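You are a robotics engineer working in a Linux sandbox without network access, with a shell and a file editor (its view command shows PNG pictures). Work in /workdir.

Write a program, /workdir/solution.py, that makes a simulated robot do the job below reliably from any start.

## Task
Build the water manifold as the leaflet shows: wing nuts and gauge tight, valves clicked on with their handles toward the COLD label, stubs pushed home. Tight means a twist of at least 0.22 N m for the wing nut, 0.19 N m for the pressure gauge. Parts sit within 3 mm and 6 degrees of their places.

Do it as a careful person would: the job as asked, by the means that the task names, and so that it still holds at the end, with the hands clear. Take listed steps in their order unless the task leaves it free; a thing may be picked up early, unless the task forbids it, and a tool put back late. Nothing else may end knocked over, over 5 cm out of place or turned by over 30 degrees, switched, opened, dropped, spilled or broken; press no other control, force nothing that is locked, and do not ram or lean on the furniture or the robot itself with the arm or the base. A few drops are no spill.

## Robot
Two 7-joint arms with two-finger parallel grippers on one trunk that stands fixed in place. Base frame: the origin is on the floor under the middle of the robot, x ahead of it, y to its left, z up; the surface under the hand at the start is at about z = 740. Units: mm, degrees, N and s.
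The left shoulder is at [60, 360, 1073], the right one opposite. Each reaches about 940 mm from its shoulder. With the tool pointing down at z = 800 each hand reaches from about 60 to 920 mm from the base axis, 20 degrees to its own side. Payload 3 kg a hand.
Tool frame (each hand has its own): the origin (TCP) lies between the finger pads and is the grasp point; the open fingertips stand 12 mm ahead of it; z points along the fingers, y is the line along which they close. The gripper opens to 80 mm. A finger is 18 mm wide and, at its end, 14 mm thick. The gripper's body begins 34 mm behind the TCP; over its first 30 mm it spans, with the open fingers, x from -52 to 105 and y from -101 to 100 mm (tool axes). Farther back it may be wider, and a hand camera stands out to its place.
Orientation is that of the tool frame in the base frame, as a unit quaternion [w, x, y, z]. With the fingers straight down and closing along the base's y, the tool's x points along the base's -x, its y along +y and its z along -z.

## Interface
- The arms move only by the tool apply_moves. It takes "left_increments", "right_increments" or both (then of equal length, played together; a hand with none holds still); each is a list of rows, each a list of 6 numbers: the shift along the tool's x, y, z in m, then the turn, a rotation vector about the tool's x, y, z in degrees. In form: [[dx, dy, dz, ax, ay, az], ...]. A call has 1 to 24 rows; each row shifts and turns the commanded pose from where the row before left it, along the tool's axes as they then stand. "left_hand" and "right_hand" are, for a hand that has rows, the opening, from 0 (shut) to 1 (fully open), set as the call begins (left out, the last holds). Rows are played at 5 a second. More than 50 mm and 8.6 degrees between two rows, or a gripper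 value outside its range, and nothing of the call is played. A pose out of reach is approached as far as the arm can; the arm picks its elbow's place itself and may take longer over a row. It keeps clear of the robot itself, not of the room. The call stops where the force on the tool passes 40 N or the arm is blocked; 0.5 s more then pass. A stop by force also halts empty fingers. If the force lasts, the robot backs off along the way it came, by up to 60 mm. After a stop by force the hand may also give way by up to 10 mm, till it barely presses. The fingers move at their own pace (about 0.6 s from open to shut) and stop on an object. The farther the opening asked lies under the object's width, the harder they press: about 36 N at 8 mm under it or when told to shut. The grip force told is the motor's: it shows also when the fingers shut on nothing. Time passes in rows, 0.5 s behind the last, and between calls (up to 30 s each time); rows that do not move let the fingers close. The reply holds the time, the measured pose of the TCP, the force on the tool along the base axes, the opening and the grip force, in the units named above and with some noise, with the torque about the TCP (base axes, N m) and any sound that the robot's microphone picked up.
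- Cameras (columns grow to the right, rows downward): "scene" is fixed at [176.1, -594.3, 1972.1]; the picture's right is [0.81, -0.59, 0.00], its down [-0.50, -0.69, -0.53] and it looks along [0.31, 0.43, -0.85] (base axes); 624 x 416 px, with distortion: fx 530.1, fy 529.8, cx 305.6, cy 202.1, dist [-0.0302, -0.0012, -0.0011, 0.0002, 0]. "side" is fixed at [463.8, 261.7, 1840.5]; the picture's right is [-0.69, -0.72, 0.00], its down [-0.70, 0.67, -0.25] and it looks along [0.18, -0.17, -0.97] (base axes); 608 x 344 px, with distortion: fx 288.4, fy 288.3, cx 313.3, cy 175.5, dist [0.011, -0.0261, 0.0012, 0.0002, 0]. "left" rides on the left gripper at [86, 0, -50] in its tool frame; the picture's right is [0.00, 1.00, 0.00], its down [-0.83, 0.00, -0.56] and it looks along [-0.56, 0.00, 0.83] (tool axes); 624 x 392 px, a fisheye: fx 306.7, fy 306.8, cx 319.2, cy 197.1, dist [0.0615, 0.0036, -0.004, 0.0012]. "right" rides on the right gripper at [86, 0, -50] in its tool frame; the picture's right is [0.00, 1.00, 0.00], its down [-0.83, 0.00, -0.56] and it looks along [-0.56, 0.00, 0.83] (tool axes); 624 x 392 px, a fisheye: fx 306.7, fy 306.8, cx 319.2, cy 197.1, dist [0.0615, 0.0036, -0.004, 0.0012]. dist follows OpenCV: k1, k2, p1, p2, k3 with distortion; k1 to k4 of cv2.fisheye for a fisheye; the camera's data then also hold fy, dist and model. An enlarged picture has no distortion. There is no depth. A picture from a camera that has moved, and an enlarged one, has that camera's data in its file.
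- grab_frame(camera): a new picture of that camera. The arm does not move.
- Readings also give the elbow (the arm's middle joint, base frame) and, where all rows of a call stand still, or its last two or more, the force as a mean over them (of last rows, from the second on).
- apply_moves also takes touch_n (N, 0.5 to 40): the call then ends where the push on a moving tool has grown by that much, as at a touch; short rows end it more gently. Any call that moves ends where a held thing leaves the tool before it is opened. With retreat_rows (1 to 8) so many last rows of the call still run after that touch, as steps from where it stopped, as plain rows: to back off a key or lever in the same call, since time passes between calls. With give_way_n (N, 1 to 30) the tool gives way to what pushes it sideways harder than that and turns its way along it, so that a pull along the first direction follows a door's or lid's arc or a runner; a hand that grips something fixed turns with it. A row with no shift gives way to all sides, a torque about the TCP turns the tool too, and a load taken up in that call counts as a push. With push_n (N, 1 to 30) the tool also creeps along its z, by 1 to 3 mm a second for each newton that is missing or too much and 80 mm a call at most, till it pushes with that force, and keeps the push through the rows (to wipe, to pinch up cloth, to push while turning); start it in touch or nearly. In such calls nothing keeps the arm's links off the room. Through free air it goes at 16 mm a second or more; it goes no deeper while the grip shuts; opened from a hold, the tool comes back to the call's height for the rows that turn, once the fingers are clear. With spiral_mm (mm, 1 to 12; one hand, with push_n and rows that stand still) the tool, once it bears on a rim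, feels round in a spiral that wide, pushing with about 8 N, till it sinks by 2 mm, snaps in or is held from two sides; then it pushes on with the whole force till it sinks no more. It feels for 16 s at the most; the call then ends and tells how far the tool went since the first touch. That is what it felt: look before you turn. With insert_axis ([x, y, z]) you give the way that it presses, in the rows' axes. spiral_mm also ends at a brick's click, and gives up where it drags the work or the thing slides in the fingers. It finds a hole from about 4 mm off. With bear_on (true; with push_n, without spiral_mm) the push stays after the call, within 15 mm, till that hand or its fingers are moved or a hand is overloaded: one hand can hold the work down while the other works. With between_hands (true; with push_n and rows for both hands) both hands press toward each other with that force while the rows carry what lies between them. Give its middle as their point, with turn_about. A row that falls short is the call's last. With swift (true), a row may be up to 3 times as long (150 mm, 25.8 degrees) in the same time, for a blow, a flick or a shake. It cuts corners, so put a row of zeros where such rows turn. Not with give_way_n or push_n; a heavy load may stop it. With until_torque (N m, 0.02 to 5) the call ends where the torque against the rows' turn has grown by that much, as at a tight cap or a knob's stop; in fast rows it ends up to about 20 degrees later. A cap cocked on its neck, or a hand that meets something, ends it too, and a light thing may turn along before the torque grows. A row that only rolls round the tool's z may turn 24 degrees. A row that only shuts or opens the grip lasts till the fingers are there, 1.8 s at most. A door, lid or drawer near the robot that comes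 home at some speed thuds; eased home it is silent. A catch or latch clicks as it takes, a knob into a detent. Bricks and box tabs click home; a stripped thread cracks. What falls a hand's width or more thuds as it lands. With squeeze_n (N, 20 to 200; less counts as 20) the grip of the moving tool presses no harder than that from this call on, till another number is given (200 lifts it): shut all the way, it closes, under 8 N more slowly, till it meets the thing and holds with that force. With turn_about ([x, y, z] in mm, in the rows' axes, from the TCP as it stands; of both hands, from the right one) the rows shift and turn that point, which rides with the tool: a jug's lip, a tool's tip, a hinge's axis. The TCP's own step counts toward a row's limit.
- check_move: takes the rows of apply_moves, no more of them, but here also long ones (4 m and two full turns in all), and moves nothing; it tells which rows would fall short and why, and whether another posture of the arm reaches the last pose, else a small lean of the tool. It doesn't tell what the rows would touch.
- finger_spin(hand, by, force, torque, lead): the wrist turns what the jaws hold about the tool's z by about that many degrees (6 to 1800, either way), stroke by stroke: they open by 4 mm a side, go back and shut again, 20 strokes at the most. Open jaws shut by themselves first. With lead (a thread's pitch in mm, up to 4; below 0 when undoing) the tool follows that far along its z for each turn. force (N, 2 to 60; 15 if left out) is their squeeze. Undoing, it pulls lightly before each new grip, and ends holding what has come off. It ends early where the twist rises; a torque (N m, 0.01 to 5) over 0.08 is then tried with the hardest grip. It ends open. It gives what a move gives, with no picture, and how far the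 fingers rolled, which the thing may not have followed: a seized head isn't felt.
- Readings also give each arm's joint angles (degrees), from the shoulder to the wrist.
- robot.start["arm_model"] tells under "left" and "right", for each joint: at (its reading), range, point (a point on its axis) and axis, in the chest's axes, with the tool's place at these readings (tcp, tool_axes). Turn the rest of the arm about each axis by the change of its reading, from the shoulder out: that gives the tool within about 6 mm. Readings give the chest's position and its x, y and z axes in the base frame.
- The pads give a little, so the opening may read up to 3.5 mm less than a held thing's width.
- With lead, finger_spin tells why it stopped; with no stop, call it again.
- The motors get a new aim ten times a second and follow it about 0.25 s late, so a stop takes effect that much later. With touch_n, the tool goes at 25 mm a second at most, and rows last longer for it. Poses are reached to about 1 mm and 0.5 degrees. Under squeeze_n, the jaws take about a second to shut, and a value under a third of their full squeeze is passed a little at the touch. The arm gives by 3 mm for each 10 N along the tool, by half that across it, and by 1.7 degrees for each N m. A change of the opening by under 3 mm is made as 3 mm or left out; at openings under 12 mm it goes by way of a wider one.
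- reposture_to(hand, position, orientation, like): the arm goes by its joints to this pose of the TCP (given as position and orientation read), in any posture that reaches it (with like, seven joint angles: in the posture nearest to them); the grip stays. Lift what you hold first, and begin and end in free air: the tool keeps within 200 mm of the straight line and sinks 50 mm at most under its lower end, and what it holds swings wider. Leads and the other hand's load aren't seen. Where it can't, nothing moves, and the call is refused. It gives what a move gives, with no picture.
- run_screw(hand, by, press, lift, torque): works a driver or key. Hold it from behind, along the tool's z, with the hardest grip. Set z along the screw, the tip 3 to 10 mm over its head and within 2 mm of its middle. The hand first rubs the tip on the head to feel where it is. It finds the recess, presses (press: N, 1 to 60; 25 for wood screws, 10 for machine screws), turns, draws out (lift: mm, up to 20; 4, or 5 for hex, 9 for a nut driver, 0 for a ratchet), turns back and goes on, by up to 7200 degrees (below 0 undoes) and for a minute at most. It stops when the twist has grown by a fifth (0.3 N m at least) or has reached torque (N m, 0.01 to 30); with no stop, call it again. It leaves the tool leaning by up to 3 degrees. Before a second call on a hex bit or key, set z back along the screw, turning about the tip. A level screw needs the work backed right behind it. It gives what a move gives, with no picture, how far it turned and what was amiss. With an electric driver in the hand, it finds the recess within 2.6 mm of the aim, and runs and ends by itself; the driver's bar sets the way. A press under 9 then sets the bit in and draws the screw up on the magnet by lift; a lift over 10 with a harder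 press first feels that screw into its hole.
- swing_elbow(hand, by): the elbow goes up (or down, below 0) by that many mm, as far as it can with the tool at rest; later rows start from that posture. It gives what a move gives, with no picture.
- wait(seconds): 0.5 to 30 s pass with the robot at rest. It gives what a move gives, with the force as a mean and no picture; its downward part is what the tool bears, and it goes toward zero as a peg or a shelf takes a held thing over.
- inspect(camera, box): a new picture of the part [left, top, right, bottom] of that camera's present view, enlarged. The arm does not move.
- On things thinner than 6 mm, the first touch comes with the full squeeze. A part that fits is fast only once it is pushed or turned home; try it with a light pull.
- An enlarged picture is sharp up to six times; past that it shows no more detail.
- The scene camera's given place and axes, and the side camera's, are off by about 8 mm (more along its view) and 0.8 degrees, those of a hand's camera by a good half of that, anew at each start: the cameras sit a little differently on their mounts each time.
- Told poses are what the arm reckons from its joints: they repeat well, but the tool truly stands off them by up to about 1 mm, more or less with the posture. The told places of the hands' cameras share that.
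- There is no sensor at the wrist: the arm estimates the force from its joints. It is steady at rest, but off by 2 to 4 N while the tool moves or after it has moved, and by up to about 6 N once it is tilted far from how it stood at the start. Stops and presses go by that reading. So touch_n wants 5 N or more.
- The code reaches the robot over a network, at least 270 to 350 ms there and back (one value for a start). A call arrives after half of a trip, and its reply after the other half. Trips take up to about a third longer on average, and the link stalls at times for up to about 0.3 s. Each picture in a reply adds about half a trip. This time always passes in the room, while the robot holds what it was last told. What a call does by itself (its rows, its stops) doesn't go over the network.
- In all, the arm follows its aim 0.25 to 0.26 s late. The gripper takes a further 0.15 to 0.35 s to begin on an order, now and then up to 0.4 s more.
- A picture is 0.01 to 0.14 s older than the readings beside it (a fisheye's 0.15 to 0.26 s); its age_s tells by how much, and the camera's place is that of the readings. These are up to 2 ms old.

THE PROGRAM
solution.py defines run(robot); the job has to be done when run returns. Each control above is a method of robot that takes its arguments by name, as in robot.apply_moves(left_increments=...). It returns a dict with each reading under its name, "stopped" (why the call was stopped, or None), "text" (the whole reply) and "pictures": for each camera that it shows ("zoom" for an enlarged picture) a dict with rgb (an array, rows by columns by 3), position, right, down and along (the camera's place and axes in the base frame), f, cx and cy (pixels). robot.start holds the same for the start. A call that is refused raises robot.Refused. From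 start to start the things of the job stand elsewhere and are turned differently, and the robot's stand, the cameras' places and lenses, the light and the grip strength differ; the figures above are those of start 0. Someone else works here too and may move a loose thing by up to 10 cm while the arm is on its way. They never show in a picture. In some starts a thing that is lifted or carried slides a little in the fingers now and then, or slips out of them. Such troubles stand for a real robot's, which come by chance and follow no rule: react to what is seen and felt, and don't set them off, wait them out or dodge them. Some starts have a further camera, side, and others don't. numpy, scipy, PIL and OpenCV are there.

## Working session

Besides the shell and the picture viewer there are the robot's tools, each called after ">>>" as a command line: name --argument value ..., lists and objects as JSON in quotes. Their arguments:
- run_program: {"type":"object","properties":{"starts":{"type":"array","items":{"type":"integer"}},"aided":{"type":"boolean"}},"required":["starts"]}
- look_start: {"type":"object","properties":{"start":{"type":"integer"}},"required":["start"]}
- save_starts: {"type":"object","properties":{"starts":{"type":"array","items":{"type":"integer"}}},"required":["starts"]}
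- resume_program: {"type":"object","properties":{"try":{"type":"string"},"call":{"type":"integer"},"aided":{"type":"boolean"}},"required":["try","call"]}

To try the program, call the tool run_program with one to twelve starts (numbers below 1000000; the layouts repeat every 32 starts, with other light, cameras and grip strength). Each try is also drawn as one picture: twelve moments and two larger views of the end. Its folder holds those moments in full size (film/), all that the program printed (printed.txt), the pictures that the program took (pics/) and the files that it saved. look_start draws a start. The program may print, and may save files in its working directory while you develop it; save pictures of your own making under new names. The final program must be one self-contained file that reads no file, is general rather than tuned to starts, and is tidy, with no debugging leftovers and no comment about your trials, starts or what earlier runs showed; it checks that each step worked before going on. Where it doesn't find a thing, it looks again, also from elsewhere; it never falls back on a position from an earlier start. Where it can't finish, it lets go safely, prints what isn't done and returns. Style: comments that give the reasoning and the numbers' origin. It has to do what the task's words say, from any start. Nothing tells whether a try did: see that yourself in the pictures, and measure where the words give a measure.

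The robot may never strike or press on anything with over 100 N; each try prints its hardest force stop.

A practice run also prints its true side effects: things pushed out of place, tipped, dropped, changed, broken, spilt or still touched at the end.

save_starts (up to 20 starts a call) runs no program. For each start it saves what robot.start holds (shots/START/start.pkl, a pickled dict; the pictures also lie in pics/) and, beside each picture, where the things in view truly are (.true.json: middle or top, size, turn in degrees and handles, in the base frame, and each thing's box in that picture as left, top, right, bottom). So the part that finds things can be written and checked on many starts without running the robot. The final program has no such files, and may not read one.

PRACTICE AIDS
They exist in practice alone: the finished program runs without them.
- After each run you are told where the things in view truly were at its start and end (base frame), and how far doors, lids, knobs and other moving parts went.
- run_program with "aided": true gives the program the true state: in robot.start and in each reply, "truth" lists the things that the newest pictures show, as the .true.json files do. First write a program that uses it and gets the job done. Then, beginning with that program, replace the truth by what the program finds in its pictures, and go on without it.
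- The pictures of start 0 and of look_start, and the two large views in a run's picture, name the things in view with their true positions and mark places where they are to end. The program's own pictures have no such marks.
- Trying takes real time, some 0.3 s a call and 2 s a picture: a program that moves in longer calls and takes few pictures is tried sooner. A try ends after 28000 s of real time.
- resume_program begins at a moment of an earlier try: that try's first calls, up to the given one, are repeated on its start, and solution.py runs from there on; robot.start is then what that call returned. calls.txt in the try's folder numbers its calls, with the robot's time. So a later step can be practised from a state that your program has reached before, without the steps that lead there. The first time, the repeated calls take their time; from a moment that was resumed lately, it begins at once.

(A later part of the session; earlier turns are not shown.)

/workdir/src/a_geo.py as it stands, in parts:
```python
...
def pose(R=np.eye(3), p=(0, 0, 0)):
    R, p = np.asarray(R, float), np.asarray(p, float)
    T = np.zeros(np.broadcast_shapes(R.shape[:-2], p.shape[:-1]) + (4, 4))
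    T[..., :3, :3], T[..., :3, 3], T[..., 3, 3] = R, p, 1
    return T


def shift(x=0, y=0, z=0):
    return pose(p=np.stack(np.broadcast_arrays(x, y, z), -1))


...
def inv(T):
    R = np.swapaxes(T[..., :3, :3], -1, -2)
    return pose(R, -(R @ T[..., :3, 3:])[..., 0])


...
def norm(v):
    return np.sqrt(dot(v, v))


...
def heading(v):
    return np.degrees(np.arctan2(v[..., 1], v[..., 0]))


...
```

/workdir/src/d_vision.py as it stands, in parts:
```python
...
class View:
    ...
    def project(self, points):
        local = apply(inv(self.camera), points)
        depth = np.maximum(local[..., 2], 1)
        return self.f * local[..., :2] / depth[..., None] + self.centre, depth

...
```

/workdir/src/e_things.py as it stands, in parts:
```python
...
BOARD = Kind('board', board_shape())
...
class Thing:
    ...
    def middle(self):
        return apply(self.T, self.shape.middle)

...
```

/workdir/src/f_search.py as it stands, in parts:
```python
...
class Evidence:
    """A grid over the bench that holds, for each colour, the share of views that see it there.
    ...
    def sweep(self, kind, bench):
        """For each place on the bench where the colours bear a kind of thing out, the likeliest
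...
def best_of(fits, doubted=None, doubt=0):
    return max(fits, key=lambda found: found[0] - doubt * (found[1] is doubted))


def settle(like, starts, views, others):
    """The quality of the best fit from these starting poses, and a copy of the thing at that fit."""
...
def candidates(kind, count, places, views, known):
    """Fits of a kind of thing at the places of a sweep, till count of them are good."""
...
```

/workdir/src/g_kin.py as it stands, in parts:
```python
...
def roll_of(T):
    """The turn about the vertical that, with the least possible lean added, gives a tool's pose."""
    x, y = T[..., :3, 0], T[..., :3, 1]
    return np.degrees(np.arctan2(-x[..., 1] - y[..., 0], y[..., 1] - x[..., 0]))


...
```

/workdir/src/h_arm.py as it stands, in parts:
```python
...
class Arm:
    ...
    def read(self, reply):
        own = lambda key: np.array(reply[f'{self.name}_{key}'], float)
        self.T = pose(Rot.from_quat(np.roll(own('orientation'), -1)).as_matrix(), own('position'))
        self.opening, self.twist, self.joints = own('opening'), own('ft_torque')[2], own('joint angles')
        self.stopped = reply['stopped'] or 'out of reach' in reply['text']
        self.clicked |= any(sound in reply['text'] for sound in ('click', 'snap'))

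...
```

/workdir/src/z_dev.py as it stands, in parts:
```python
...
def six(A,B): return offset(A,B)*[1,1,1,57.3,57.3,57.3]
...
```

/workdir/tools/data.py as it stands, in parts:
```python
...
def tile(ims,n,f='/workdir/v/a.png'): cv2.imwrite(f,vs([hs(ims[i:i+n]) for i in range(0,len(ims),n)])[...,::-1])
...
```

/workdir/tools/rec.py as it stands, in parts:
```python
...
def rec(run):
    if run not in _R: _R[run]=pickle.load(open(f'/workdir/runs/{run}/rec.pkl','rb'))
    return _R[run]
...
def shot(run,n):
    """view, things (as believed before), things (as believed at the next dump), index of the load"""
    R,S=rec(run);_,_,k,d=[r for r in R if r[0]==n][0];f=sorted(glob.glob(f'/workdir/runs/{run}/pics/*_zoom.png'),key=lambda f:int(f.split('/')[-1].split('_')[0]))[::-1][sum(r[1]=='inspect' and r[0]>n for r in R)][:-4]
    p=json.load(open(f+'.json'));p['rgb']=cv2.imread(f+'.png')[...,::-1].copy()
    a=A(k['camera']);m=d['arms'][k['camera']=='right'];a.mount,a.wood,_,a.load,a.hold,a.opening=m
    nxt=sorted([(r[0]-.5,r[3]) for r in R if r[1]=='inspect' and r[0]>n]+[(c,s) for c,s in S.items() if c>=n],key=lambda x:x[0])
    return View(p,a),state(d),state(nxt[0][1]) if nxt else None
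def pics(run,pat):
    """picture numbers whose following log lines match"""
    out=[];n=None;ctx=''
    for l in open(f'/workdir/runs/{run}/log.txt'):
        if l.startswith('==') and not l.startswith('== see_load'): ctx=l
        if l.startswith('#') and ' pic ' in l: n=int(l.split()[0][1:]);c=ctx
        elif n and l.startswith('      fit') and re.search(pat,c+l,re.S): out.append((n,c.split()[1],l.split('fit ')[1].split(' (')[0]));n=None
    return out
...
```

```bash
cd /workdir && cat tools/fake.py; ls runs/032_start105; grep -n "valve" runs/032_start105/printed.txt | head
```

```text
# offline fake robot: kinematic, crude contact, ray-cast pictures.  env: TROUBLE=seed, SURVEY=1, VERB=1, STEPS=a:b
__name__='x';exec(open('/workdir/tools/chk.py').read())
import traceback
exec(open('/workdir/tools/dls.py').read())
RGB=np.array([[205,178,138],[175,135,35],[195,42,40],[36,80,172],[30,30,32],[142,141,138],[0,0,0],[105,100,92]],np.float32)
LIGHT=unit(np.array([.3,.2,1.]))
_pl={}
def planes_of(h):
    if id(h) not in _pl: _pl[id(h)]=(h,np.unique(h.equations.round(5),axis=0))
    return _pl[id(h)][1]
FH={}
def render(cam,f,cen,things,tool,opening,rng):
    N=624;u=(np.arange(N)[:,None]-cen)/f;D=(np.stack(np.broadcast_arrays(u[None,:,0],u[:,1:],1.),-1)@cam[:3,:3].T).astype(np.float32);o=cam[:3,3]
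    Z=np.where(D[...,2]<0,(TABLE-o[2])/np.minimum(D[...,2],-1e-6),1e6).astype(np.float32);P=o+D*Z[...,None]
    on=(P[...,0]>290)&(P[...,0]<1200)&(np.abs(P[...,1])<680)
    im=np.where(on[...,None],RGB[0]*(1+.02*np.sin(P[...,1:2]/3+np.sin(P[...,:1]/40))),np.float32([150,148,145])).astype(np.float32)
    items=[(t.T,h,c) for t in things for h,(_,c) in zip(t.shape.hulls,t.shape.pieces)]
    k=round(float(opening),1)
    if k not in FH: FH[k]=[ConvexHull(c) for c in finger_corners(k)]
    items+=[(tool,h,BLACK if i%2==0 else GREY) for i,h in enumerate(FH[k])]
    ci=inv(cam)
    for T,h,c in items:
        L=apply(ci@T,h.points)
        if L[:,2].max()<5: continue
        if L[:,2].min()<5: a,b=np.zeros(2,int),np.full(2,N)
        else:
            uv=f*L[:,:2]/L[:,2:]+cen;a=np.clip(uv.min(0),0,N).astype(int);b=np.clip(uv.max(0)+2,0,N).astype(int)
        if (b<=a).any(): continue
        pl=(planes_of(h)@inv(T));s=(slice(a[1],b[1]),slice(a[0],b[0]));d=D[s].reshape(-1,3)
        r=d@pl[:,:3].T.astype(np.float32);h0=(pl[:,:3]@o+pl[:,3]).astype(np.float32);r[np.abs(r)<1e-7]=1e-7;t=-h0/r
        en=np.where(r<0,t,-1);i=en.argmax(1);en=en[np.arange(len(i)),i];lv=np.where(r>0,t,1e7).min(1)
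        hit=((en<lv)&(en>5)&(en<Z[s].ravel())).reshape(Z[s].shape)
        n=pl[i,:3].reshape(hit.shape+(3,))[hit];Z[s][hit]=en.reshape(hit.shape)[hit]
        im[s][hit]=RGB[c]*(.62+.38*np.maximum(n@LIGHT,-.3))[:,None]
    im=cv2.GaussianBlur(im,(0,0),.9)+rng.normal(0,1.5,im.shape)
    return np.clip(im,0,255).astype(np.uint8)
class Fake:
    class Refused(Exception): pass
    def __init__(s,n,trouble):
        s.start=pickle.load(open(f'/workdir/shots/{n}/start.pkl','rb'));s.things=load(n)[0];s.rng=np.random.default_rng(n+100*trouble);s.trouble=trouble
        for t in s.things:
            if t.kind.pinches and t.info[0] is False and levelled(t) is not None and abs(levelled(t)[2,3]-t.T[2,3])<1.5 and norm(offset(levelled(t),t.T)[3:])<.1: t.T=levelled(t)
        s.board=[t for t in s.things if t.kind is BOARD][0];s.seats=[x for st in leaflet() for x in st];s.t=0;s.calls=0;s.pics=0;s.events=[];s.order=[]
        s.h={}
        for h in('left','right'):
            a=types.SimpleNamespace(chain=Chain(s.start,h),T=pose(Rot.from_quat(np.roll(s.start[h+'_orientation'],-1)).as_matrix(),s.start[h+'_position']),open=80.,ask=80.,load=None,G=None,twist=0.,fixed=None)
            a.C=a.T.copy();s.h[h]=a
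        s.moved=0;s.drops=0;s.cpu=time.process_time()
    def ev(s,m):
        s.events.append(m)
        if VERB: print('   ! %.0f'%s.t,m)
    def reply(s,stopped=None,text=''):
        r={'stopped':stopped,'text':text,'t':s.t}
        for h,a in s.h.items():
            T=nudge(a.T,np.r_[s.rng.normal(0,.2,3),s.rng.normal(0,.002,3)])
            r.update({h+'_position':T[:3,3],h+'_orientation':np.roll(Rot.from_matrix(T[:3,:3]).as_quat(),1),h+'_opening':a.open,h+'_wrist_force':np.zeros(3),h+'_ft_torque':np.r_[0,0,a.twist+s.rng.normal(0,.02)],h+'_joint angles':np.array(Arm.PARKED)})
        s.cpu=time.process_time();return r
    def tick(s): s.t+=time.process_time()-s.cpu+.35;s.calls+=1
    def seat_of(s,t): return next((x for x in s.seats if x.thing is t),None)
    def aligned(s,t,T):
        for x in s.seats:
            if x.kind is t.kind and x.thing is None and (x.on is None or x.on.thing):
                G=x.nearest(s.board,T);m=offset(G,T)
                if norm(m[:2])<1.2 and np.degrees(norm(m[3:5]))<4 and abs(np.degrees(m[5]))<8 and m[2]<x.depth+6: return x,G,m[2]
    def contact(s,a,T):
        H=apply(T,np.vstack([BODY,finger_points(a.open)]))
        if H[:,2].min()<TABLE-.3: return 'hand-table'
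        L=None
        if a.load:
            LT=T@a.G;al=s.aligned(a.load,LT)
            if al:
                if al[2]<0: return 'seat'
            else:
                L=apply(LT,np.vstack([a.load.shape.skin[:500],a.load.shape.corners[::3]]))
                if L[:,2].min()<min(TABLE,a.low)-.2: return 'load-table'
        for t in s.things:
            if t is a.load or t is a.fixed: continue
            for P,w in((H,'hand'),(L,'load')):
                if P is None or (w=='load' and t in a.touching): continue
                P=P[norm(P-t.middle)<t.shape.radius]
                if len(P) and t.shape.distance(apply(inv(t.T),P)).min()<-.4: return w+'-'+t.kind.name
    def release(s,a,dropped=False):
        t=a.load;a.load=None;al=None if dropped else s.aligned(t,t.T)
        if al and al[2]<al[0].depth-1:
            x=al[0];t.T=al[1];x.thing=t;s.board.riders.append(t);s.order.append(x.name);x.fast=x.fast or getattr(t,'clicked',False);x.angle=0
            if not x.thread: s.ev('seated '+x.name) if VERB else None
            return
        low=apply(t.T,t.shape.corners)[:,2].min()-TABLE;T=Thing(t.kind,t.kind.grounded(t.T,TABLE));T=levelled(T)
        if low>4 or T is None or dropped:
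            if not dropped: s.ev('FELL %s %.0f'%(t.kind.name,low))
            rest=t.kind.rests[s.rng.integers(len(t.kind.rests))];s.scatter(t,shift(*t.middle[:2],TABLE)@turn('z',s.rng.uniform(0,360))@rest,0)
        else:
            if np.degrees(norm(offset(T,t.T)[3:]))>6: s.ev('TIPPED %s %.0f'%(t.kind.name,np.degrees(norm(offset(T,t.T)[3:]))))
            t.T=T
    def scatter(s,t,T,lo):
        R=Relief([x for x in s.things if x is not t and x not in t.riders])
        for k in range(300):
            d=s.rng.uniform(lo,100 if lo else 30+k);b=s.rng.uniform(0,7);U=shift(d*np.cos(b),d*np.sin(b))@T;P=apply(U,t.shape.skin[:300])
            if R.height(P,10).max()<=TABLE and P[:,0].min()>320 and P[:,0].max()<900 and np.abs(P[:,1]).max()<620: t.put(U);return True
    def grip(s,a,ask):
        if ask>a.open+.5:
            if a.load: s.release(a)
            a.fixed=None;a.twist=0;a.open=ask
            c=s.contact(a,a.T)
            if c: s.ev('OPEN INTO '+c)
            return
        if a.load or a.fixed: return
        for t in sorted(s.things,key=lambda t:norm(t.middle-a.T[:3,3])):
            if norm(t.middle-a.T[:3,3])>t.shape.radius+15 or not t.kind.pinches: continue
            def inpad(T):
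                P=apply(inv(a.T)@T,np.vstack([t.shape.skin,t.shape.edge]));return P[(np.abs(P[:,0])<9)&(P[:,2]>-10)&(P[:,2]<12)&(np.abs(P[:,1])<a.open/2+1)]
            P=inpad(t.T)
            if len(P) and np.ptp(P[:,1])>ask:
                for _ in range(30*(not s.seat_of(t))):
                    c=a.T[:3,3];Ts=[shift(*c)@turn('z',d)@shift(*-c)@t.T for d in(4,-4,8,-8)];w=[np.ptp(inpad(T)[:,1]) for T in Ts]
                    if min(w)>np.ptp(P[:,1])-1.2: break
                    t.T=Ts[np.argmin(w)];P=inpad(t.T)
                a.open=np.ptp(P[:,1])-1.2;x=s.seat_of(t)
                if x and (x.thread and x.angle>0 or x.thread and abs(a.T[2,2])>.999 or x.push and x.fast): a.fixed=t;return
                if x: s.board.riders.remove(t);x.thing=None;s.ev('UNSEATED '+x.name)
                t.T=a.T@shift(y=-(P[:,1].max()+P[:,1].min())/2)@inv(a.T)@t.T;a.load=t;a.G=inv(a.T)@t.T;t.clicked=False
                P=apply(t.T,np.vstack([t.shape.skin[:500],t.shape.corners[::3]]));a.low=P[:,2].min();a.lifted=0
                a.touching=[o for o in s.things if o is not t and o.shape.distance(apply(inv(o.T),P[::2])).min()<0 ];a.z0=a.T[2,3];return
        a.open=ask
    def apply_moves(s,left_increments=None,right_increments=None,left_hand=None,right_hand=None,touch_n=None,until_torque=None,push_n=None,spiral_mm=None,insert_axis=None):
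        s.tick();h='left' if left_increments is not None else 'right';a=s.h[h];rows=np.array(left_increments if h=='left' else right_increments,float);ask=left_hand if h=='left' else right_hand
        assert 1<=len(rows)<=24 and np.isfinite(rows).all()
        for r in rows: assert norm(r[:3])<=.05 and (norm(r[3:])<=8.6 or(norm(r[3:5])==0 and abs(r[5])<=24)),r
        if ask is not None:
            if abs(ask*80-a.ask)>1 and not rows[0].any(): s.t+=.7
            a.ask=ask*80;s.grip(a,ask*80)
        s.t+=.5;text=''
        if spiral_mm:
            s.ev('spiral');s.t+=5
            for x in s.seats:
                if x.kind is a.load.kind and not x.thing:
                    m=offset(x.nearest(s.board,a.load.T),a.load.T)
                    if norm(m[:2])<4 and m[2]<x.depth+2: a.T=a.C=shift(*-m[:3])@a.T;a.load.T=a.T@a.G
            return s.reply()
        if push_n:
            t=min((t for t in s.things if t.kind.pinches),key=lambda t:norm(t.middle-a.T[:3,3]));d=a.T[:3,:3]@rows[:,:3].sum(0)*1000;s.ev('(drag %s %.0f)'%(t.kind.name,norm(d)))
            t.T=shift(*.95*d[:2])@t.T@turn('z',-5);a.C=a.T=shift(*d)@a.T;return s.reply()
        Cs=[a.C]
        for r in rows: Cs.append(Cs[-1]@nudge(np.eye(4),np.r_[1000*r[:3],np.radians(r[3:])]))
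        if rows.any():
            q,ok=a.chain.solve(np.array(Cs));res=np.degrees(np.minimum(q-a.chain.lo,a.chain.hi-q))
            if not ok.all() or np.abs(np.diff(q[:,6])).max()>1:
                i=np.argmin(ok);s.ev('REACH %s %s stretch %.0f q %s'%(h,Cs[i][:3,3].round(),a.chain.stretch(Cs[i]),np.degrees(q[i]).round()));return s.reply(text='out of reach')
            s.minres=min(getattr(s,'minres',99),res.min())
            if res.min()<8: i=res.min(1).argmin();s.ev('LIMIT %s %s q %s'%(h,Cs[i][:3,3].round(),np.degrees(q[i]).round()))
        if s.trouble and not a.load and not touch_n and norm(rows[:,:3].sum(0))>.15 and s.pics>10 and s.moved<2 and s.rng.random()<.12:
            t=min((t for t in s.things if (t.kind.pinches or t is s.board) and not s.seat_of(t) and t.kind not in STUB.values()),key=lambda t:norm(t.middle-Cs[-1][:3,3]))
            if s.rng.random()<.25: t=s.board
            T=shift(*t.middle)@turn('z',s.rng.uniform(-20,20))@shift(*-t.middle)@t.T
            if levelled(t) is not None and t.info and abs(t.kind.grounded(t.T,TABLE)[2,3]-t.T[2,3])<3 and s.scatter(t,T,30): s.moved+=1;s.ev('(moved %s)'%t.kind.name)
        for i,(A,B) in enumerate(zip(Cs,Cs[1:])):
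            st=offset(A,B);d=norm(st[:3]);s.t+=max(.2,d/25) if touch_n else .2
            if not st.any(): continue
            n=int(np.ceil(max(d/(.7 if touch_n and d<3 else 3 if touch_n else 20),1)))
            if a.fixed and abs(rows[i,5])>0:
                x=s.seat_of(a.fixed);full=x.thread.travel/x.thread.pitch*360;go=min(rows[i,5],full+30-x.angle);x.angle+=go
                a.fixed.T=shift(z=-(min(x.angle,full)-min(x.angle-go,full))/360*x.thread.pitch)@a.fixed.T@turn('z',-go)
                a.twist=a.twist+.06*rows[i,5] if x.angle>full else 0;x.fast=x.fast or a.twist>.25;a.C=a.T=B
                if until_torque and a.twist>until_torque: a.twist=.1;return s.reply('torque')
                continue
            for k in range(1,n+1):
                T=nudge(A,st*k/n);c=s.contact(a,T)
                if c:
                    a.C=a.T
                    if not touch_n: s.ev('COLLISION %s %s'%(c,T[:3,3].round()))
                    elif c not in('seat','load-table') and touch_n<10: s.ev('touch '+c)
                    if c=='seat' and touch_n and touch_n>15 and not a.load.clicked: a.load.clicked=True;text='sound: a click'
                    if c.startswith('hand') and touch_n and touch_n>15:
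                        for x in s.seats:
                            if x.thing and norm((x.thing.T-T)[:2,3])<5: x.fast=True
                    return s.reply('force',text)
                a.C=a.T=T
                if a.load:
                    a.load.T=T@a.G
                    if T[2,3]>a.z0+40: a.touching=[];a.low=TABLE
            if a.load and s.trouble and not touch_n and d>25 and apply(a.load.T,a.load.shape.corners)[:,2].min()>TABLE+60:
                u=s.rng.random()
                if u<.02:
                    a.G=shift(*a.T[2,:3]*-s.rng.uniform(1,4))@turn('y',s.rng.uniform(-8,8))@a.G;a.load.T=a.T@a.G;s.ev('(slid %s)'%a.load.kind.name)
                elif u<.027 and s.drops<2:
                    s.drops+=1;s.ev('(dropped %s)'%a.load.kind.name);s.release(a,True);a.open=a.ask;return s.reply('thing left')
        return s.reply(None,text)
    def inspect(s,camera,box):
        s.tick();s.t+=.15;s.pics+=1;a=s.h[camera];L=s.start['pictures'][camera];b=np.array(box,float);assert b[0]>=0 and b[1]>=0 and b[2]<=624 and b[3]<=392,box
        m=np.tan((b.reshape(2,2)-[L['cx'],L['cy']])/L['f']);cam=a.T@CAMERA;f=624/(m[1]-m[0]).max();cen=311.5-f*m.mean(0)
        rgb=render(cam,f,cen,s.things,a.T,a.open,s.rng)
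        if VERB: cv2.imwrite('/tmp/fp/%03d.png'%s.pics,rgb[...,::-1])
        s.cpu=time.process_time()
        return {'pictures':{'zoom':dict(rgb=rgb,position=cam[:3,3],right=cam[:3,0],down=cam[:3,1],along=cam[:3,2],f=f,cx=cen[0],cy=cen[1])}}
VERB=int(os.environ.get('VERB',0));os.makedirs('/tmp/fp',exist_ok=True)
def go(n):
    t0=time.time();R=Fake(n,int(os.environ.get('TROUBLE',0)));J=Job(R);log=[]
    if not os.environ.get('SURVEY'):
        J.scene.things=[Thing(t.kind,nudge(t.T,np.r_[R.rng.normal(0,.7,2),0,0,0,R.rng.normal(0,.01)])) for t in R.things];J.surveys=1;R.pics=10
        J.scene.bench=lambda x,y,m=0:(x>290+m)&(x<1200-m)&(np.abs(y)<680-m)
        for a in J.arms:
            a.wood=np.log(213/186),np.log(186/146);J.fly(a,a.park)
    pick=J.pick
    def logged(pl,m):
        m=pick(pl,m);w='%s%s:%d/%d%s'%(m.arm.name[0],m.thing.kind.name.split()[-1][:3],lean_of(m.pick),lean_of(m.end@m.hold),'' if m.seat else '*');log.append(w)
        if VERB: print('%.0f'%R.t,w,'cost %.1f'%m.cost,'real %.0f'%(time.time()-t0))
        return m
    J.pick=logged
    try: J.run()
    except Exception: traceback.print_exc(file=sys.stdout)
    print(n,'OK' if all(x.done for x in R.seats) else 'FAIL','t %.0f calls %d pics %d real %.0f minres %.0f'%(R.t,R.calls,R.pics,time.time()-t0,R.minres),' '.join(log),[e for e in R.events if not e.startswith('seated')],flush=True)
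for n in map(int,sys.argv[1:]): go(n)
calls.txt
film
film.png
log.txt
pics
printed.txt
rec.pkl
solution.py
start.pkl
1:at call 309 t 718 Setback: the blue valve is not where it was
```

```bash
cd /workdir && cat > /tmp/a.py <<'E'
exec(open('/workdir/tools/rec.py').read())
run='032_start105'
R,S=rec(run)
ims=[]
for n in (501,507,523,571,577,662,668,936,942):
    try:
        v,th,nx=shot(run,n)
    except Exception as e:
        print(n,e);continue
    b=[t for t in nx if t.kind is BOARD][0]
    val=min([t for t in nx if 'valve' in t.kind.name],key=lambda t:norm(t.middle[:2]-[402,89]))
    print(n,'askew %.1f'%heading((inv(b.T)@val.T)[:3,0]),'tool roll %.1f'%roll_of(v.tool),'board %.1f'%heading(b.T[:3,0]))
    ims.append(v.rgb[150:470,150:470])
tile(ims,3)
for r in R:
    if r[1]=='apply_moves' and (499<r[0]<530 or 655<r[0]<680 or 930<r[0]<945):
        d=r[3];T=pose(Rot.from_quat(np.roll(d['left_orientation'],-1)).as_matrix(),d['left_position']);print(r[0],'%.1f'%roll_of(T),d['left_opening'],d['left_ft_torque'][2],d['left_finger_force'])
E
python3 /tmp/a.py
```

```text
501 askew 0.0 tool roll -93.4 board -144.5
507 askew 3.7 tool roll -97.8 board -144.5
523 askew 3.7 tool roll -97.3 board -144.5
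571 askew 6.0 tool roll -99.1 board -144.5
577 'camera'
662 'camera'
668 'camera'
936 'camera'
942 'camera'
500 -93.4 79.8 0.16 0.1
502 -93.2 33.6 0.13 0.1
503 -93.2 23.2 0.12 36.9
504 -97.8 23.0 0.09 37.2
505 -97.8 32.9 0.14 0.0
506 -97.8 32.9 0.11 0.1
508 -93.4 80.0 0.13 0.0
510 -93.4 34.0 0.15 0.1
511 -93.4 23.2 0.13 37.5
512 -97.5 23.0 0.03 36.8
513 -97.3 32.9 0.06 0.0
514 -97.3 32.9 -0.1 0.1
516 -93.2 79.8 -0.02 0.0
518 -93.7 34.5 0.05 0.1
519 -93.7 23.2 0.05 37.2
520 -97.3 23.0 0.04 37.1
521 -97.3 32.9 0.08 0.0
522 -97.3 32.9 0.1 0.0
524 -93.5 80.0 0.1 0.0
526 -93.5 33.6 0.14 0.0
527 -93.5 23.2 0.12 36.9
528 -98.0 23.0 0.05 36.9
529 -98.0 32.9 0.11 0.0
657 -0.1 79.6 0.07 0.0
659 0.0 79.6 0.14 0.1
661 0.0 79.6 0.12 0.0
662 -93.7 79.6 0.05 0.1
664 -93.6 33.6 0.13 0.0
665 -93.7 23.0 0.1 37.3
666 -99.9 22.5 0.12 36.9
667 -100.4 32.7 0.07 0.1
668 -100.4 32.7 0.08 0.1
670 -93.2 80.0 0.1 0.1
672 -93.7 33.8 0.03 0.1
673 -93.7 23.0 -0.01 36.6
674 -98.8 22.8 0.01 37.6
675 -98.8 32.7 0.11 0.1
676 -98.8 32.7 0.08 0.1
678 -93.2 80.0 0.11 0.0
931 -0.1 79.6 0.02 0.0
933 -0.1 79.6 0.07 0.0
935 -0.1 79.6 -0.04 0.0
937 -103.4 79.6 0.02 0.1
939 -103.4 34.3 0.06 0.0
940 -103.2 22.8 0.14 36.8
941 -109.4 22.8 0.23 37.3
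942 -109.8 32.7 0.15 0.0
943 -109.8 32.7 0.04 0.0
```

View /workdir/v/a.png

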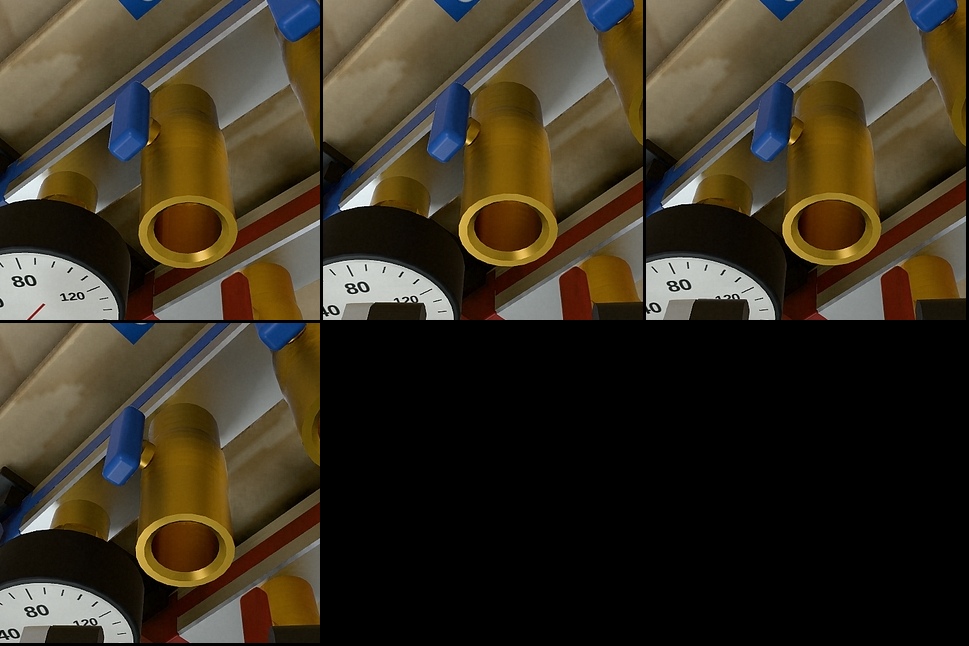

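```bash
cd /workdir && cat > /tmp/b.py <<'E'
exec(open('/workdir/tools/rec.py').read())
bench=lambda x,y,m=0:(x>290+m)&(x<1200-m)&(np.abs(y)<680-m)
for run in ARGS:
    R,S=rec(run)
    for n,ctx,kind in pics(run,'see_loose'):
        v,th,nx=shot(run,n)
        c=v.camera
        cands=[t for t in th if t.kind.name==kind]
        t=min(cands,key=lambda t:norm(v.project(t.middle)[0]-312))
        others=[o for o in th if o is not t]
        t0=time.time();s0,f0=settle(t,[t.T],[v],others);t1=time.time()
        found=candidates(t.kind,1,Evidence([v],others).sweep(t.kind,bench),[v],others)
        s1,f1=best_of(found) if found else (0,t)
        d=min((six(f0.T@shift(*t.shape.middle),f1.T@tw@shift(*t.shape.middle)) for tw in t.kind.twins),key=lambda d:norm(d[3:]))
        print(run[-8:],n,kind,'%.2f -> %.2f'%(s0,s1),'moved',(f0.middle-t.middle),'diff',d,'cpu %.1f %.1f'%(t1-t0,time.time()-t1),flush=True)
E
(python3 /tmp/b.py 032_start105 032_start72 > /tmp/o1.txt 2>&1 &  python3 /tmp/b.py 032_start84 032_start93 > /tmp/o2.txt 2>&1; wait); cat /tmp/o1.txt /tmp/o2.txt | cut -c1-150
```

```text
start105 28 cold manifold 0.57 -> 0.57 moved [0.7  0.37 0.86] diff [-0.  0.  0.  0.  0. -0.] cpu 0.4 1.4
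start105 43 hot manifold 0.64 -> 0.64 moved [-0.22  0.28  0.79] diff [ 0.  0. -0. -0. -0.  0.] cpu 0.6 1.5
start105 55 strap 0.75 -> 0.75 moved [ 1.8   1.06 -1.05] diff [-0.01 -0.    0.03 -0.    0.02  0.  ] cpu 0.1 0.3
start105 67 strap 0.74 -> 0.74 moved [0.59 0.82 0.67] diff [-0.01  0.    0.01 -0.01 -0.01  0.  ] cpu 0.1 0.4
start105 76 strap 0.77 -> 0.77 moved [ 0.7  -1.08 -0.25] diff [-0.01  0.    0.01 -0.   -0.   -0.  ] cpu 0.1 0.4
start105 89 wing nut 0.73 -> 0.73 moved [ 0.84  0.62 -0.29] diff [ 0.    0.    0.02  0.    0.   -0.  ] cpu 0.1 0.3
start105 167 wing nut 0.67 -> 0.29 moved [0.94 0.01 0.01] diff [ -0.71  -1.36  -1.3  -31.79   2.79  -2.29] cpu 0.1 0.5
start105 171 wing nut 0.69 -> 0.69 moved [-0.32  0.68 -0.66] diff [-0.  0. -0. -0.  0. -0.] cpu 0.1 0.4
start105 250 gauge 0.59 -> 0.56 moved [0.14 0.07 0.95] diff [ 0.01 -0.03 -0.01 -0.05 -0.01 -5.52] cpu 0.2 0.6
start105 300 blue valve 0.71 -> 0.57 moved [0.23 0.06 0.44] diff [ -1.57   0.03   0.55  -0.28 -17.89   0.26] cpu 0.2 1.3
start105 309 blue valve 0.05 -> 0.61 moved [ 3.5  -0.88 15.4 ] diff [ 19.08   5.85 -22.59 -28.96  88.04  -2.53] cpu 0.0 1.1
start105 337 blue valve 0.58 -> 0.58 moved [0.45 0.97 0.2 ] diff [ 0.   -0.    0.   -0.01  0.   -0.  ] cpu 0.2 1.2
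start105 347 blue valve 0.54 -> 0.53 moved [-0.29 -0.55  0.46] diff [-0.05 -0.    0.04 -0.01 -0.   -0.04] cpu 0.3 1.4
start105 361 red valve 0.68 -> 0.68 moved [0.83 0.1  2.34] diff [ 0.   -0.    0.01 -0.01 -0.02 -0.01] cpu 0.4 1.3
start105 370 red valve 0.52 -> 0.11 moved [ 0.37 -1.96  0.95] diff [ -2.16   2.56 -20.17 -76.35  16.68 -43.74] cpu 0.3 1.1
start105 384 red valve 0.62 -> 0.62 moved [0.99 0.16 0.77] diff [-0.    0.    0.01  0.    0.    0.  ] cpu 0.4 1.5
start105 386 red valve 0.52 -> 0.52 moved [-0.03  0.33 -0.43] diff [ 0. -0.  0. -0. -0.  0.] cpu 0.4 1.4
start105 388 red valve 0.62 -> 0.62 moved [ 0.08 -0.23  0.09] diff [ 0. -0.  0. -0. -0. -0.] cpu 0.4 1.3
start105 398 red valve 0.63 -> 0.63 moved [-0.87 -0.93  0.06] diff [-0.    0.    0.01  0.    0.   -0.  ] cpu 0.2 1.2
start105 408 red valve 0.52 -> 0.11 moved [ 0.1  -1.67  0.82] diff [ -14.74   -6.74  -14.19  110.25   79.77 -116.43] cpu 0.3 1.0
start105 422 blue valve 0.55 -> 0.55 moved [ 0.69  0.25 -0.14] diff [-0.   -0.01  0.01 -0.01  0.01  0.  ] cpu 0.3 1.4
start105 434 blue valve 0.56 -> 0.56 moved [-3.2  -2.25  0.28] diff [ 0.   -0.    0.   -0.    0.   -0.01] cpu 0.3 1.4
start105 446 blue valve 0.52 -> 0.52 moved [ 0.67 -0.25  0.65] diff [-0.04  0.02  0.07 -0.01 -0.01 -0.06] cpu 0.3 1.1
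start105 468 blue valve 0.50 -> 0.50 moved [ 1.81 -0.28  0.37] diff [ 0.   -0.   -0.   -0.01  0.01  0.  ] cpu 0.3 1.2
start105 477 blue valve 0.59 -> 0.59 moved [-0.82 -0.7  -0.04] diff [ 0.   -0.01 -0.02 -0.01  0.    0.01] cpu 0.2 1.0
start105 487 blue valve 0.53 -> 0.53 moved [-0.03 -1.63  0.74] diff [-0.   -0.    0.    0.   -0.02  0.03] cpu 0.3 2.2
start105 947 red stub 0.69 -> 0.68 moved [-0.51  0.33  1.06] diff [ 0.05 -0.   -0.03 -0.01 -0.02 -5.85] cpu 0.2 0.3
start105 981 blue stub 0.69 -> 0.70 moved [-0.84  0.25  0.9 ] diff [ 0.07  0.08 -0.13 -0.   -0.01  4.68] cpu 0.1 0.3
start105 996 red stub 0.69 -> 0.69 moved [0.07 1.18 0.56] diff [-0.04 -0.04  0.06 -0.01 -0.01  7.38] cpu 0.2 0.6
start105 1010 blue stub 0.70 -> 0.69 moved [-0.87  0.9   0.99] diff [-0.04 -0.05  0.06  0.   -0.01  6.33] cpu 0.1 0.4
start105 1025 blue stub 0.68 -> 0.68 moved [-0.56  0.69  0.89] diff [ 0.   -0.02  0.01 -0.01 -0.02  6.03] cpu 0.1 0.3
_start72 27 cold manifold 0.66 -> 0.66 moved [ 0.75 -1.01  1.27] diff [-0. -0. -0. -0. -0.  0.] cpu 0.7 1.5
_start72 42 hot manifold 0.60 -> 0.60 moved [0.18 0.19 0.39] diff [ 0.  0. -0. -0.  0. -0.] cpu 0.4 1.6
_start72 58 strap 0.77 -> 0.37 moved [ 0.61 -0.14 -0.05] diff [ -2.08   3.3   -1.47 179.7    7.64  -0.05] cpu 0.3 0.4
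_start72 70 strap 0.74 -> 0.39 moved [-0.22  0.45  0.41] diff [  0.63   2.    -1.15 179.4   13.74   0.09] cpu 0.1 0.7
_start72 83 wing nut 0.68 -> 0.68 moved [ 1.14 -0.37  0.28] diff [-0.    0.    0.03  0.01 -0.   -0.  ] cpu 0.2 0.4
_start72 165 wing nut 0.51 -> 0.51 moved [-0.39  1.01  0.45] diff [-0.02 -0.02  0.02  0.02  0.01  0.02] cpu 0.1 0.5
_start72 195 wing nut 0.68 -> 0.68 moved [ 0.8  -1.19  0.12] diff [-0.    0.    0.03  0.01 -0.    0.  ] cpu 0.1 0.3
_start72 285 gauge 0.61 -> 0.60 moved [0.33 0.21 0.74] diff [ 0.02 -0.01 -0.1   0.03  0.06 -0.21] cpu 0.1 0.7
_start72 340 red valve 0.65 -> 0.65 moved [ 0.89 -0.34  0.36] diff [-0.   -0.    0.01 -0.    0.    0.  ] cpu 0.3 1.6
_start72 349 red valve 0.53 -> 0.53 moved [-0.49 -1.12  0.7 ] diff [-0.01 -0.   -0.01  0.01  0.01 -0.06] cpu 0.8 2.2
_start72 385 red valve 0.70 -> 0.70 moved [ 0.96 -1.09 -0.61] diff [ 0.01  0.02 -0.02 -0.19 -0.53  0.11] cpu 0.4 1.4
_start72 394 red valve 0.53 -> 0.17 moved [-1.71  1.33  0.46] diff [  8.98  38.68 -14.27  51.44 -93.22 -93.88] cpu 0.4 1.3
_start72 411 blue valve 0.66 -> 0.50 moved [ 0.42  0.21 -0.94] diff [-0.91 -0.4   5.14 39.88 19.35 11.51] cpu 0.3 1.4
_start72 420 blue valve 0.56 -> 0.56 moved [-0.49 -1.12  0.48] diff [ 0.01  0.    0.01 -0.   -0.01  0.  ] cpu 0.4 1.6
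_start72 434 blue valve 0.64 -> 0.46 moved [ 0.81 -0.18  0.09] diff [  0.06  -0.65   0.74 147.33  81.55 -51.72] cpu 0.2 1.3
_start72 443 blue valve 0.58 -> 0.16 moved [-0.06 -0.68  0.79] diff [  3.72   7.87   4.95 -99.21  44.99   0.28] cpu 0.3 1.3
_start72 468 blue valve 0.58 -> 0.57 moved [ 1.15 -0.3   0.74] diff [-0.01 -0.   -0.02  0.17 -0.09  0.01] cpu 0.5 1.4
_start72 481 blue valve 0.59 -> 0.59 moved [-0.74  1.27 -0.05] diff [ 0.   -0.    0.01  0.   -0.   -0.  ] cpu 0.3 1.3
_start72 490 blue valve 0.57 -> 0.57 moved [-0.29 -0.66  0.77] diff [ 0.01  0.01  0.03 -0.   -0.01 -0.  ] cpu 0.6 1.5
_start72 512 blue stub 0.72 -> 0.72 moved [1.02 0.4  0.39] diff [ 0.03  0.04  0.03  0.01 -0.   -4.58] cpu 0.1 0.3
_start72 554 blue stub 0.66 -> 0.42 moved [0.58 0.05 0.  ] diff [  5.68 -77.53 -45.57 -89.99  -2.6    4.53] cpu 0.2 0.4
_start72 568 red stub 0.66 -> 0.64 moved [0.54 0.5  0.58] diff [-0.   -0.09 -0.08 -0.01  0.01  7.49] cpu 0.1 0.3
_start72 584 blue stub 0.65 -> 0.66 moved [-0.27  0.33  0.89] diff [ 0.06  0.07 -0.09 -0.   -0.01  7.11] cpu 0.2 0.3
_start72 598 red stub 0.67 -> 0.67 moved [-0.2   0.49  0.52] diff [-0.01 -0.02  0.01 -0.01  0.01 -1.7 ] cpu 0.1 0.3
_start84 28 cold manifold 0.56 -> 0.56 moved [ 1.01 -0.08  0.45] diff [-0. -0. -0. -0.  0. -0.] cpu 0.4 1.5
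_start84 40 hot manifold 0.66 -> 0.66 moved [ 0.58 -0.69  0.86] diff [-0.   -0.    0.    0.    0.01  0.  ] cpu 0.7 1.7
_start84 53 strap 0.75 -> 0.37 moved [ 1.18 -1.19 -0.68] diff [   1.53   -0.44   -0.26 -166.19  -69.04   -0.02] cpu 0.1 0.3
_start84 84 strap 0.76 -> 0.37 moved [ 0.29 -0.43 -0.18] diff [  0.2    2.48  -1.14 167.97  63.98  -0.01] cpu 0.1 0.3
_start84 96 strap 0.77 -> 0.39 moved [ 1.88 -1.11 -0.68] diff [ -1.43  -0.     0.86 110.31 142.03  -0.06] cpu 0.1 0.3
_start84 108 wing nut 0.61 -> 0.61 moved [ 1.36 -0.14 -0.56] diff [-0.02  0.    0.04 -0.    0.    0.  ] cpu 0.1 0.4
_start84 119 wing nut 0.70 -> 0.70 moved [0.63 0.03 0.44] diff [ 0.   -0.    0.    0.    0.01  0.  ] cpu 0.1 0.3
_start84 196 wing nut 0.74 -> 0.74 moved [ 0.52 -0.84  0.15] diff [ 0.02 -0.02  0.08  0.01  0.03 -0.  ] cpu 0.1 0.3
_start84 206 wing nut 0.70 -> 0.70 moved [-0.02 -0.13 -0.45] diff [0.   0.   0.01 0.   0.   0.01] cpu 0.1 0.3
_start84 286 gauge 0.50 -> 0.49 moved [-0.51 -0.84  0.53] diff [-0.    0.   -0.   -0.01  0.01 -3.8 ] cpu 0.1 0.8
_start84 296 gauge 0.47 -> 0.12 moved [ 1.13 -1.26  0.54] diff [ 0.18 -5.43  8.97 39.15  2.54  1.41] cpu 0.0 0.7
_start84 350 red valve 0.64 -> 0.64 moved [ 0.02 -0.2   0.55] diff [ 0. -0. -0. -0. -0. -0.] cpu 0.3 1.2
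_start84 362 red valve 0.55 -> 0.55 moved [-2.27 -1.56  0.13] diff [-0. -0. -0. -0.  0. -0.] cpu 0.4 1.3
_start84 385 red valve 0.52 -> 0.52 moved [ 0.88 -0.43 -1.11] diff [ 0. -0. -0.  0. -0.  0.] cpu 0.3 1.5
_start84 395 red valve 0.61 -> 0.61 moved [0.94 1.89 0.15] diff [-0.    0.    0.01  0.01 -0.01 -0.01] cpu 0.3 1.2
_start84 404 red valve 0.57 -> 0.17 moved [ 0.36 -1.18  0.86] diff [-23.55   0.25 -14.63  -7.05 -89.86  12.2 ] cpu 0.4 1.1
_start84 419 blue valve 0.72 -> 0.71 moved [-0.46 -0.93  0.16] diff [-0.02  0.    0.01  0.   -0.    0.04] cpu 0.3 1.3
_start84 428 blue valve 0.62 -> 0.62 moved [ 0.55 -0.51  0.18] diff [-0.   -0.    0.01 -0.01 -0.01  0.  ] cpu 0.3 1.3
_start84 438 blue valve 0.54 -> 0.18 moved [-1.7  -0.14  0.87] diff [  0.6   10.16  -5.2  -44.18 116.96  86.73] cpu 0.4 1.1
_start84 452 blue valve 0.67 -> 0.42 moved [ 0.08 -0.45  1.  ] diff [  -0.32    0.15   -2.7    59.33 -166.35   -8.77] cpu 0.2 1.3
_start84 461 blue valve 0.59 -> 0.59 moved [0.09 1.43 0.02] diff [ 0.    0.    0.02 -0.01 -0.01  0.  ] cpu 0.2 1.2
_start84 470 blue valve 0.53 -> 0.53 moved [1.37 0.19 1.03] diff [ 0.01  0.    0.01  0.01 -0.04 -0.03] cpu 0.3 1.4
_start84 513 blue valve 0.65 -> 0.70 moved [ 1.11 -0.54  0.07] diff [ -0.15   0.24   1.18 -10.58  -5.19  -0.56] cpu 0.3 1.4
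_start84 540 blue valve 0.70 -> 0.70 moved [ 0.97  0.05 -0.09] diff [ 0.02  0.04  0.03  0.05 -0.19  0.15] cpu 0.3 1.1
_start84 591 blue valve 0.66 -> 0.65 moved [ 0.78 -0.6   1.01] diff [-0.02  0.07  0.34 -0.63 -0.92  0.04] cpu 0.3 1.1
_start84 600 blue valve 0.11 -> 0.61 moved [ 2.97 -7.21  2.67] diff [ 5.43 -6.98 -9.25 97.54 57.84 -6.57] cpu 0.0 1.4
_start93 26 hot manifold 0.69 -> 0.69 moved [-0.89 -0.19  0.75] diff [ 0.    0.   -0.   -0.   -0.01 -0.  ] cpu 0.6 1.7
_start93 38 cold manifold 0.60 -> 0.60 moved [-0.67 -0.15  0.76] diff [ 0.  0.  0. -0. -0.  0.] cpu 0.6 1.8
_start93 50 strap 0.73 -> 0.73 moved [-0.69  0.59  0.68] diff [ 0.    0.01 -0.01  0.01 -0.   -0.  ] cpu 0.1 0.4
_start93 63 strap 0.87 -> 0.87 moved [0.98 0.78 0.15] diff [-0.  0.  0.  0. -0. -0.] cpu 0.1 0.3
_start93 75 wing nut 0.70 -> 0.70 moved [-0.44  0.93  0.08] diff [ 0.    0.    0.02 -0.   -0.    0.  ] cpu 0.1 0.3
_start93 158 wing nut 0.62 -> 0.62 moved [-1.49  1.1   0.64] diff [ 0.04  0.02 -0.04 -0.02 -0.04 -0.01] cpu 0.1 0.3
_start93 160 wing nut 0.73 -> 0.73 moved [ 0.23 -0.7  -0.09] diff [-0.  0. -0.  0.  0. -0.] cpu 0.1 0.3
_start93 170 wing nut 0.65 -> 0.65 moved [-1.94  1.76  0.31] diff [-0. -0.  0. -0. -0. -0.] cpu 0.2 0.4
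_start93 271 gauge 0.61 -> 0.61 moved [-0.19 -0.08  0.33] diff [ 0.16 -0.23  0.84  0.28  0.23 -4.98] cpu 0.1 0.7
_start93 327 red valve 0.65 -> 0.65 moved [-0.22  0.82 -0.35] diff [-0. -0. -0. -0.  0.  0.] cpu 0.3 1.3
_start93 336 red valve 0.55 -> 0.14 moved [ 0.13 -1.7   0.86] diff [  2.87   4.69   7.14 -51.74  35.48  -2.45] cpu 0.4 1.5
_start93 351 blue valve 0.68 -> 0.68 moved [ 0.51 -0.25 -0.59] diff [ 0.02 -0.06  0.01 -0.59  0.12 -0.15] cpu 0.3 1.3
_start93 360 blue valve 0.56 -> 0.56 moved [-0.6  -1.92  0.89] diff [ 0.02  0.01  0.03 -0.01  0.03  0.02] cpu 0.4 1.4
_start93 375 blue valve 0.50 -> 0.50 moved [0.89 1.2  0.36] diff [ 1.25  0.89 -1.43 -0.22  0.42  0.06] cpu 0.4 1.9
_start93 384 blue valve 0.60 -> 0.60 moved [ 1.33  0.91 -0.18] diff [ 0.   -0.01 -0.01  0.01 -0.01  0.01] cpu 0.4 1.5
_start93 395 blue valve 0.50 -> 0.50 moved [-1.77 -0.42  0.67] diff [ 0.01  0.01 -0.02  0.   -0.01  0.03] cpu 0.6 1.8
_start93 410 blue valve 0.55 -> 0.55 moved [ 0.6  -0.39  0.15] diff [ 0.   -0.   -0.01  0.01  0.   -0.  ] cpu 0.4 1.3
_start93 419 blue valve 0.58 -> 0.58 moved [ 0.09 -0.28 -0.22] diff [-0.   -0.   -0.01  0.   -0.   -0.  ] cpu 0.3 1.3
_start93 430 blue valve 0.54 -> 0.17 moved [-1.44 -0.01  0.77] diff [  3.62   8.77  -8.08 -78.99  80.75  27.71] cpu 0.5 1.2
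_start93 446 red valve 0.53 -> 0.53 moved [-0.22 -1.13 -1.14] diff [ 0.    0.04  0.05 -0.02  0.02  0.  ] cpu 0.4 1.6
_start93 455 red valve 0.66 -> 0.66 moved [-0.1  -0.98 -0.16] diff [ 0.   -0.   -0.01 -0.   -0.   -0.  ] cpu 0.3 1.8
_start93 466 red valve 0.55 -> 0.55 moved [-1.74 -1.8   0.86] diff [-0.01  0.02 -0.02 -0.01 -0.01 -0.02] cpu 0.3 1.6
_start93 480 red stub 0.66 -> 0.66 moved [-0.45  1.    0.86] diff [ 0.1  -0.14 -0.15 -0.02 -0.02  0.56] cpu 0.1 0.3
_start93 515 blue stub 0.65 -> 0.65 moved [-0.1   0.66  0.67] diff [-0.02  0.05  0.04  0.03  0.    1.61] cpu 0.1 0.3
_start93 530 red stub 0.68 -> 0.68 moved [-0.13  0.88  1.05] diff [ 0.06 -0.17 -0.18  0.02 -0.    1.31] cpu 0.1 0.3
_start93 544 blue stub 0.63 -> 0.62 moved [-0.25  0.32  0.38] diff [-0.01  0.04  0.06 -0.   -0.   -2.06] cpu 0.1 0.3
_start93 559 blue stub 0.67 -> 0.65 moved [-0.26  0.48  0.72] diff [ 0.01 -0.03 -0.05  0.01  0.   -3.14] cpu 0.1 0.3
```

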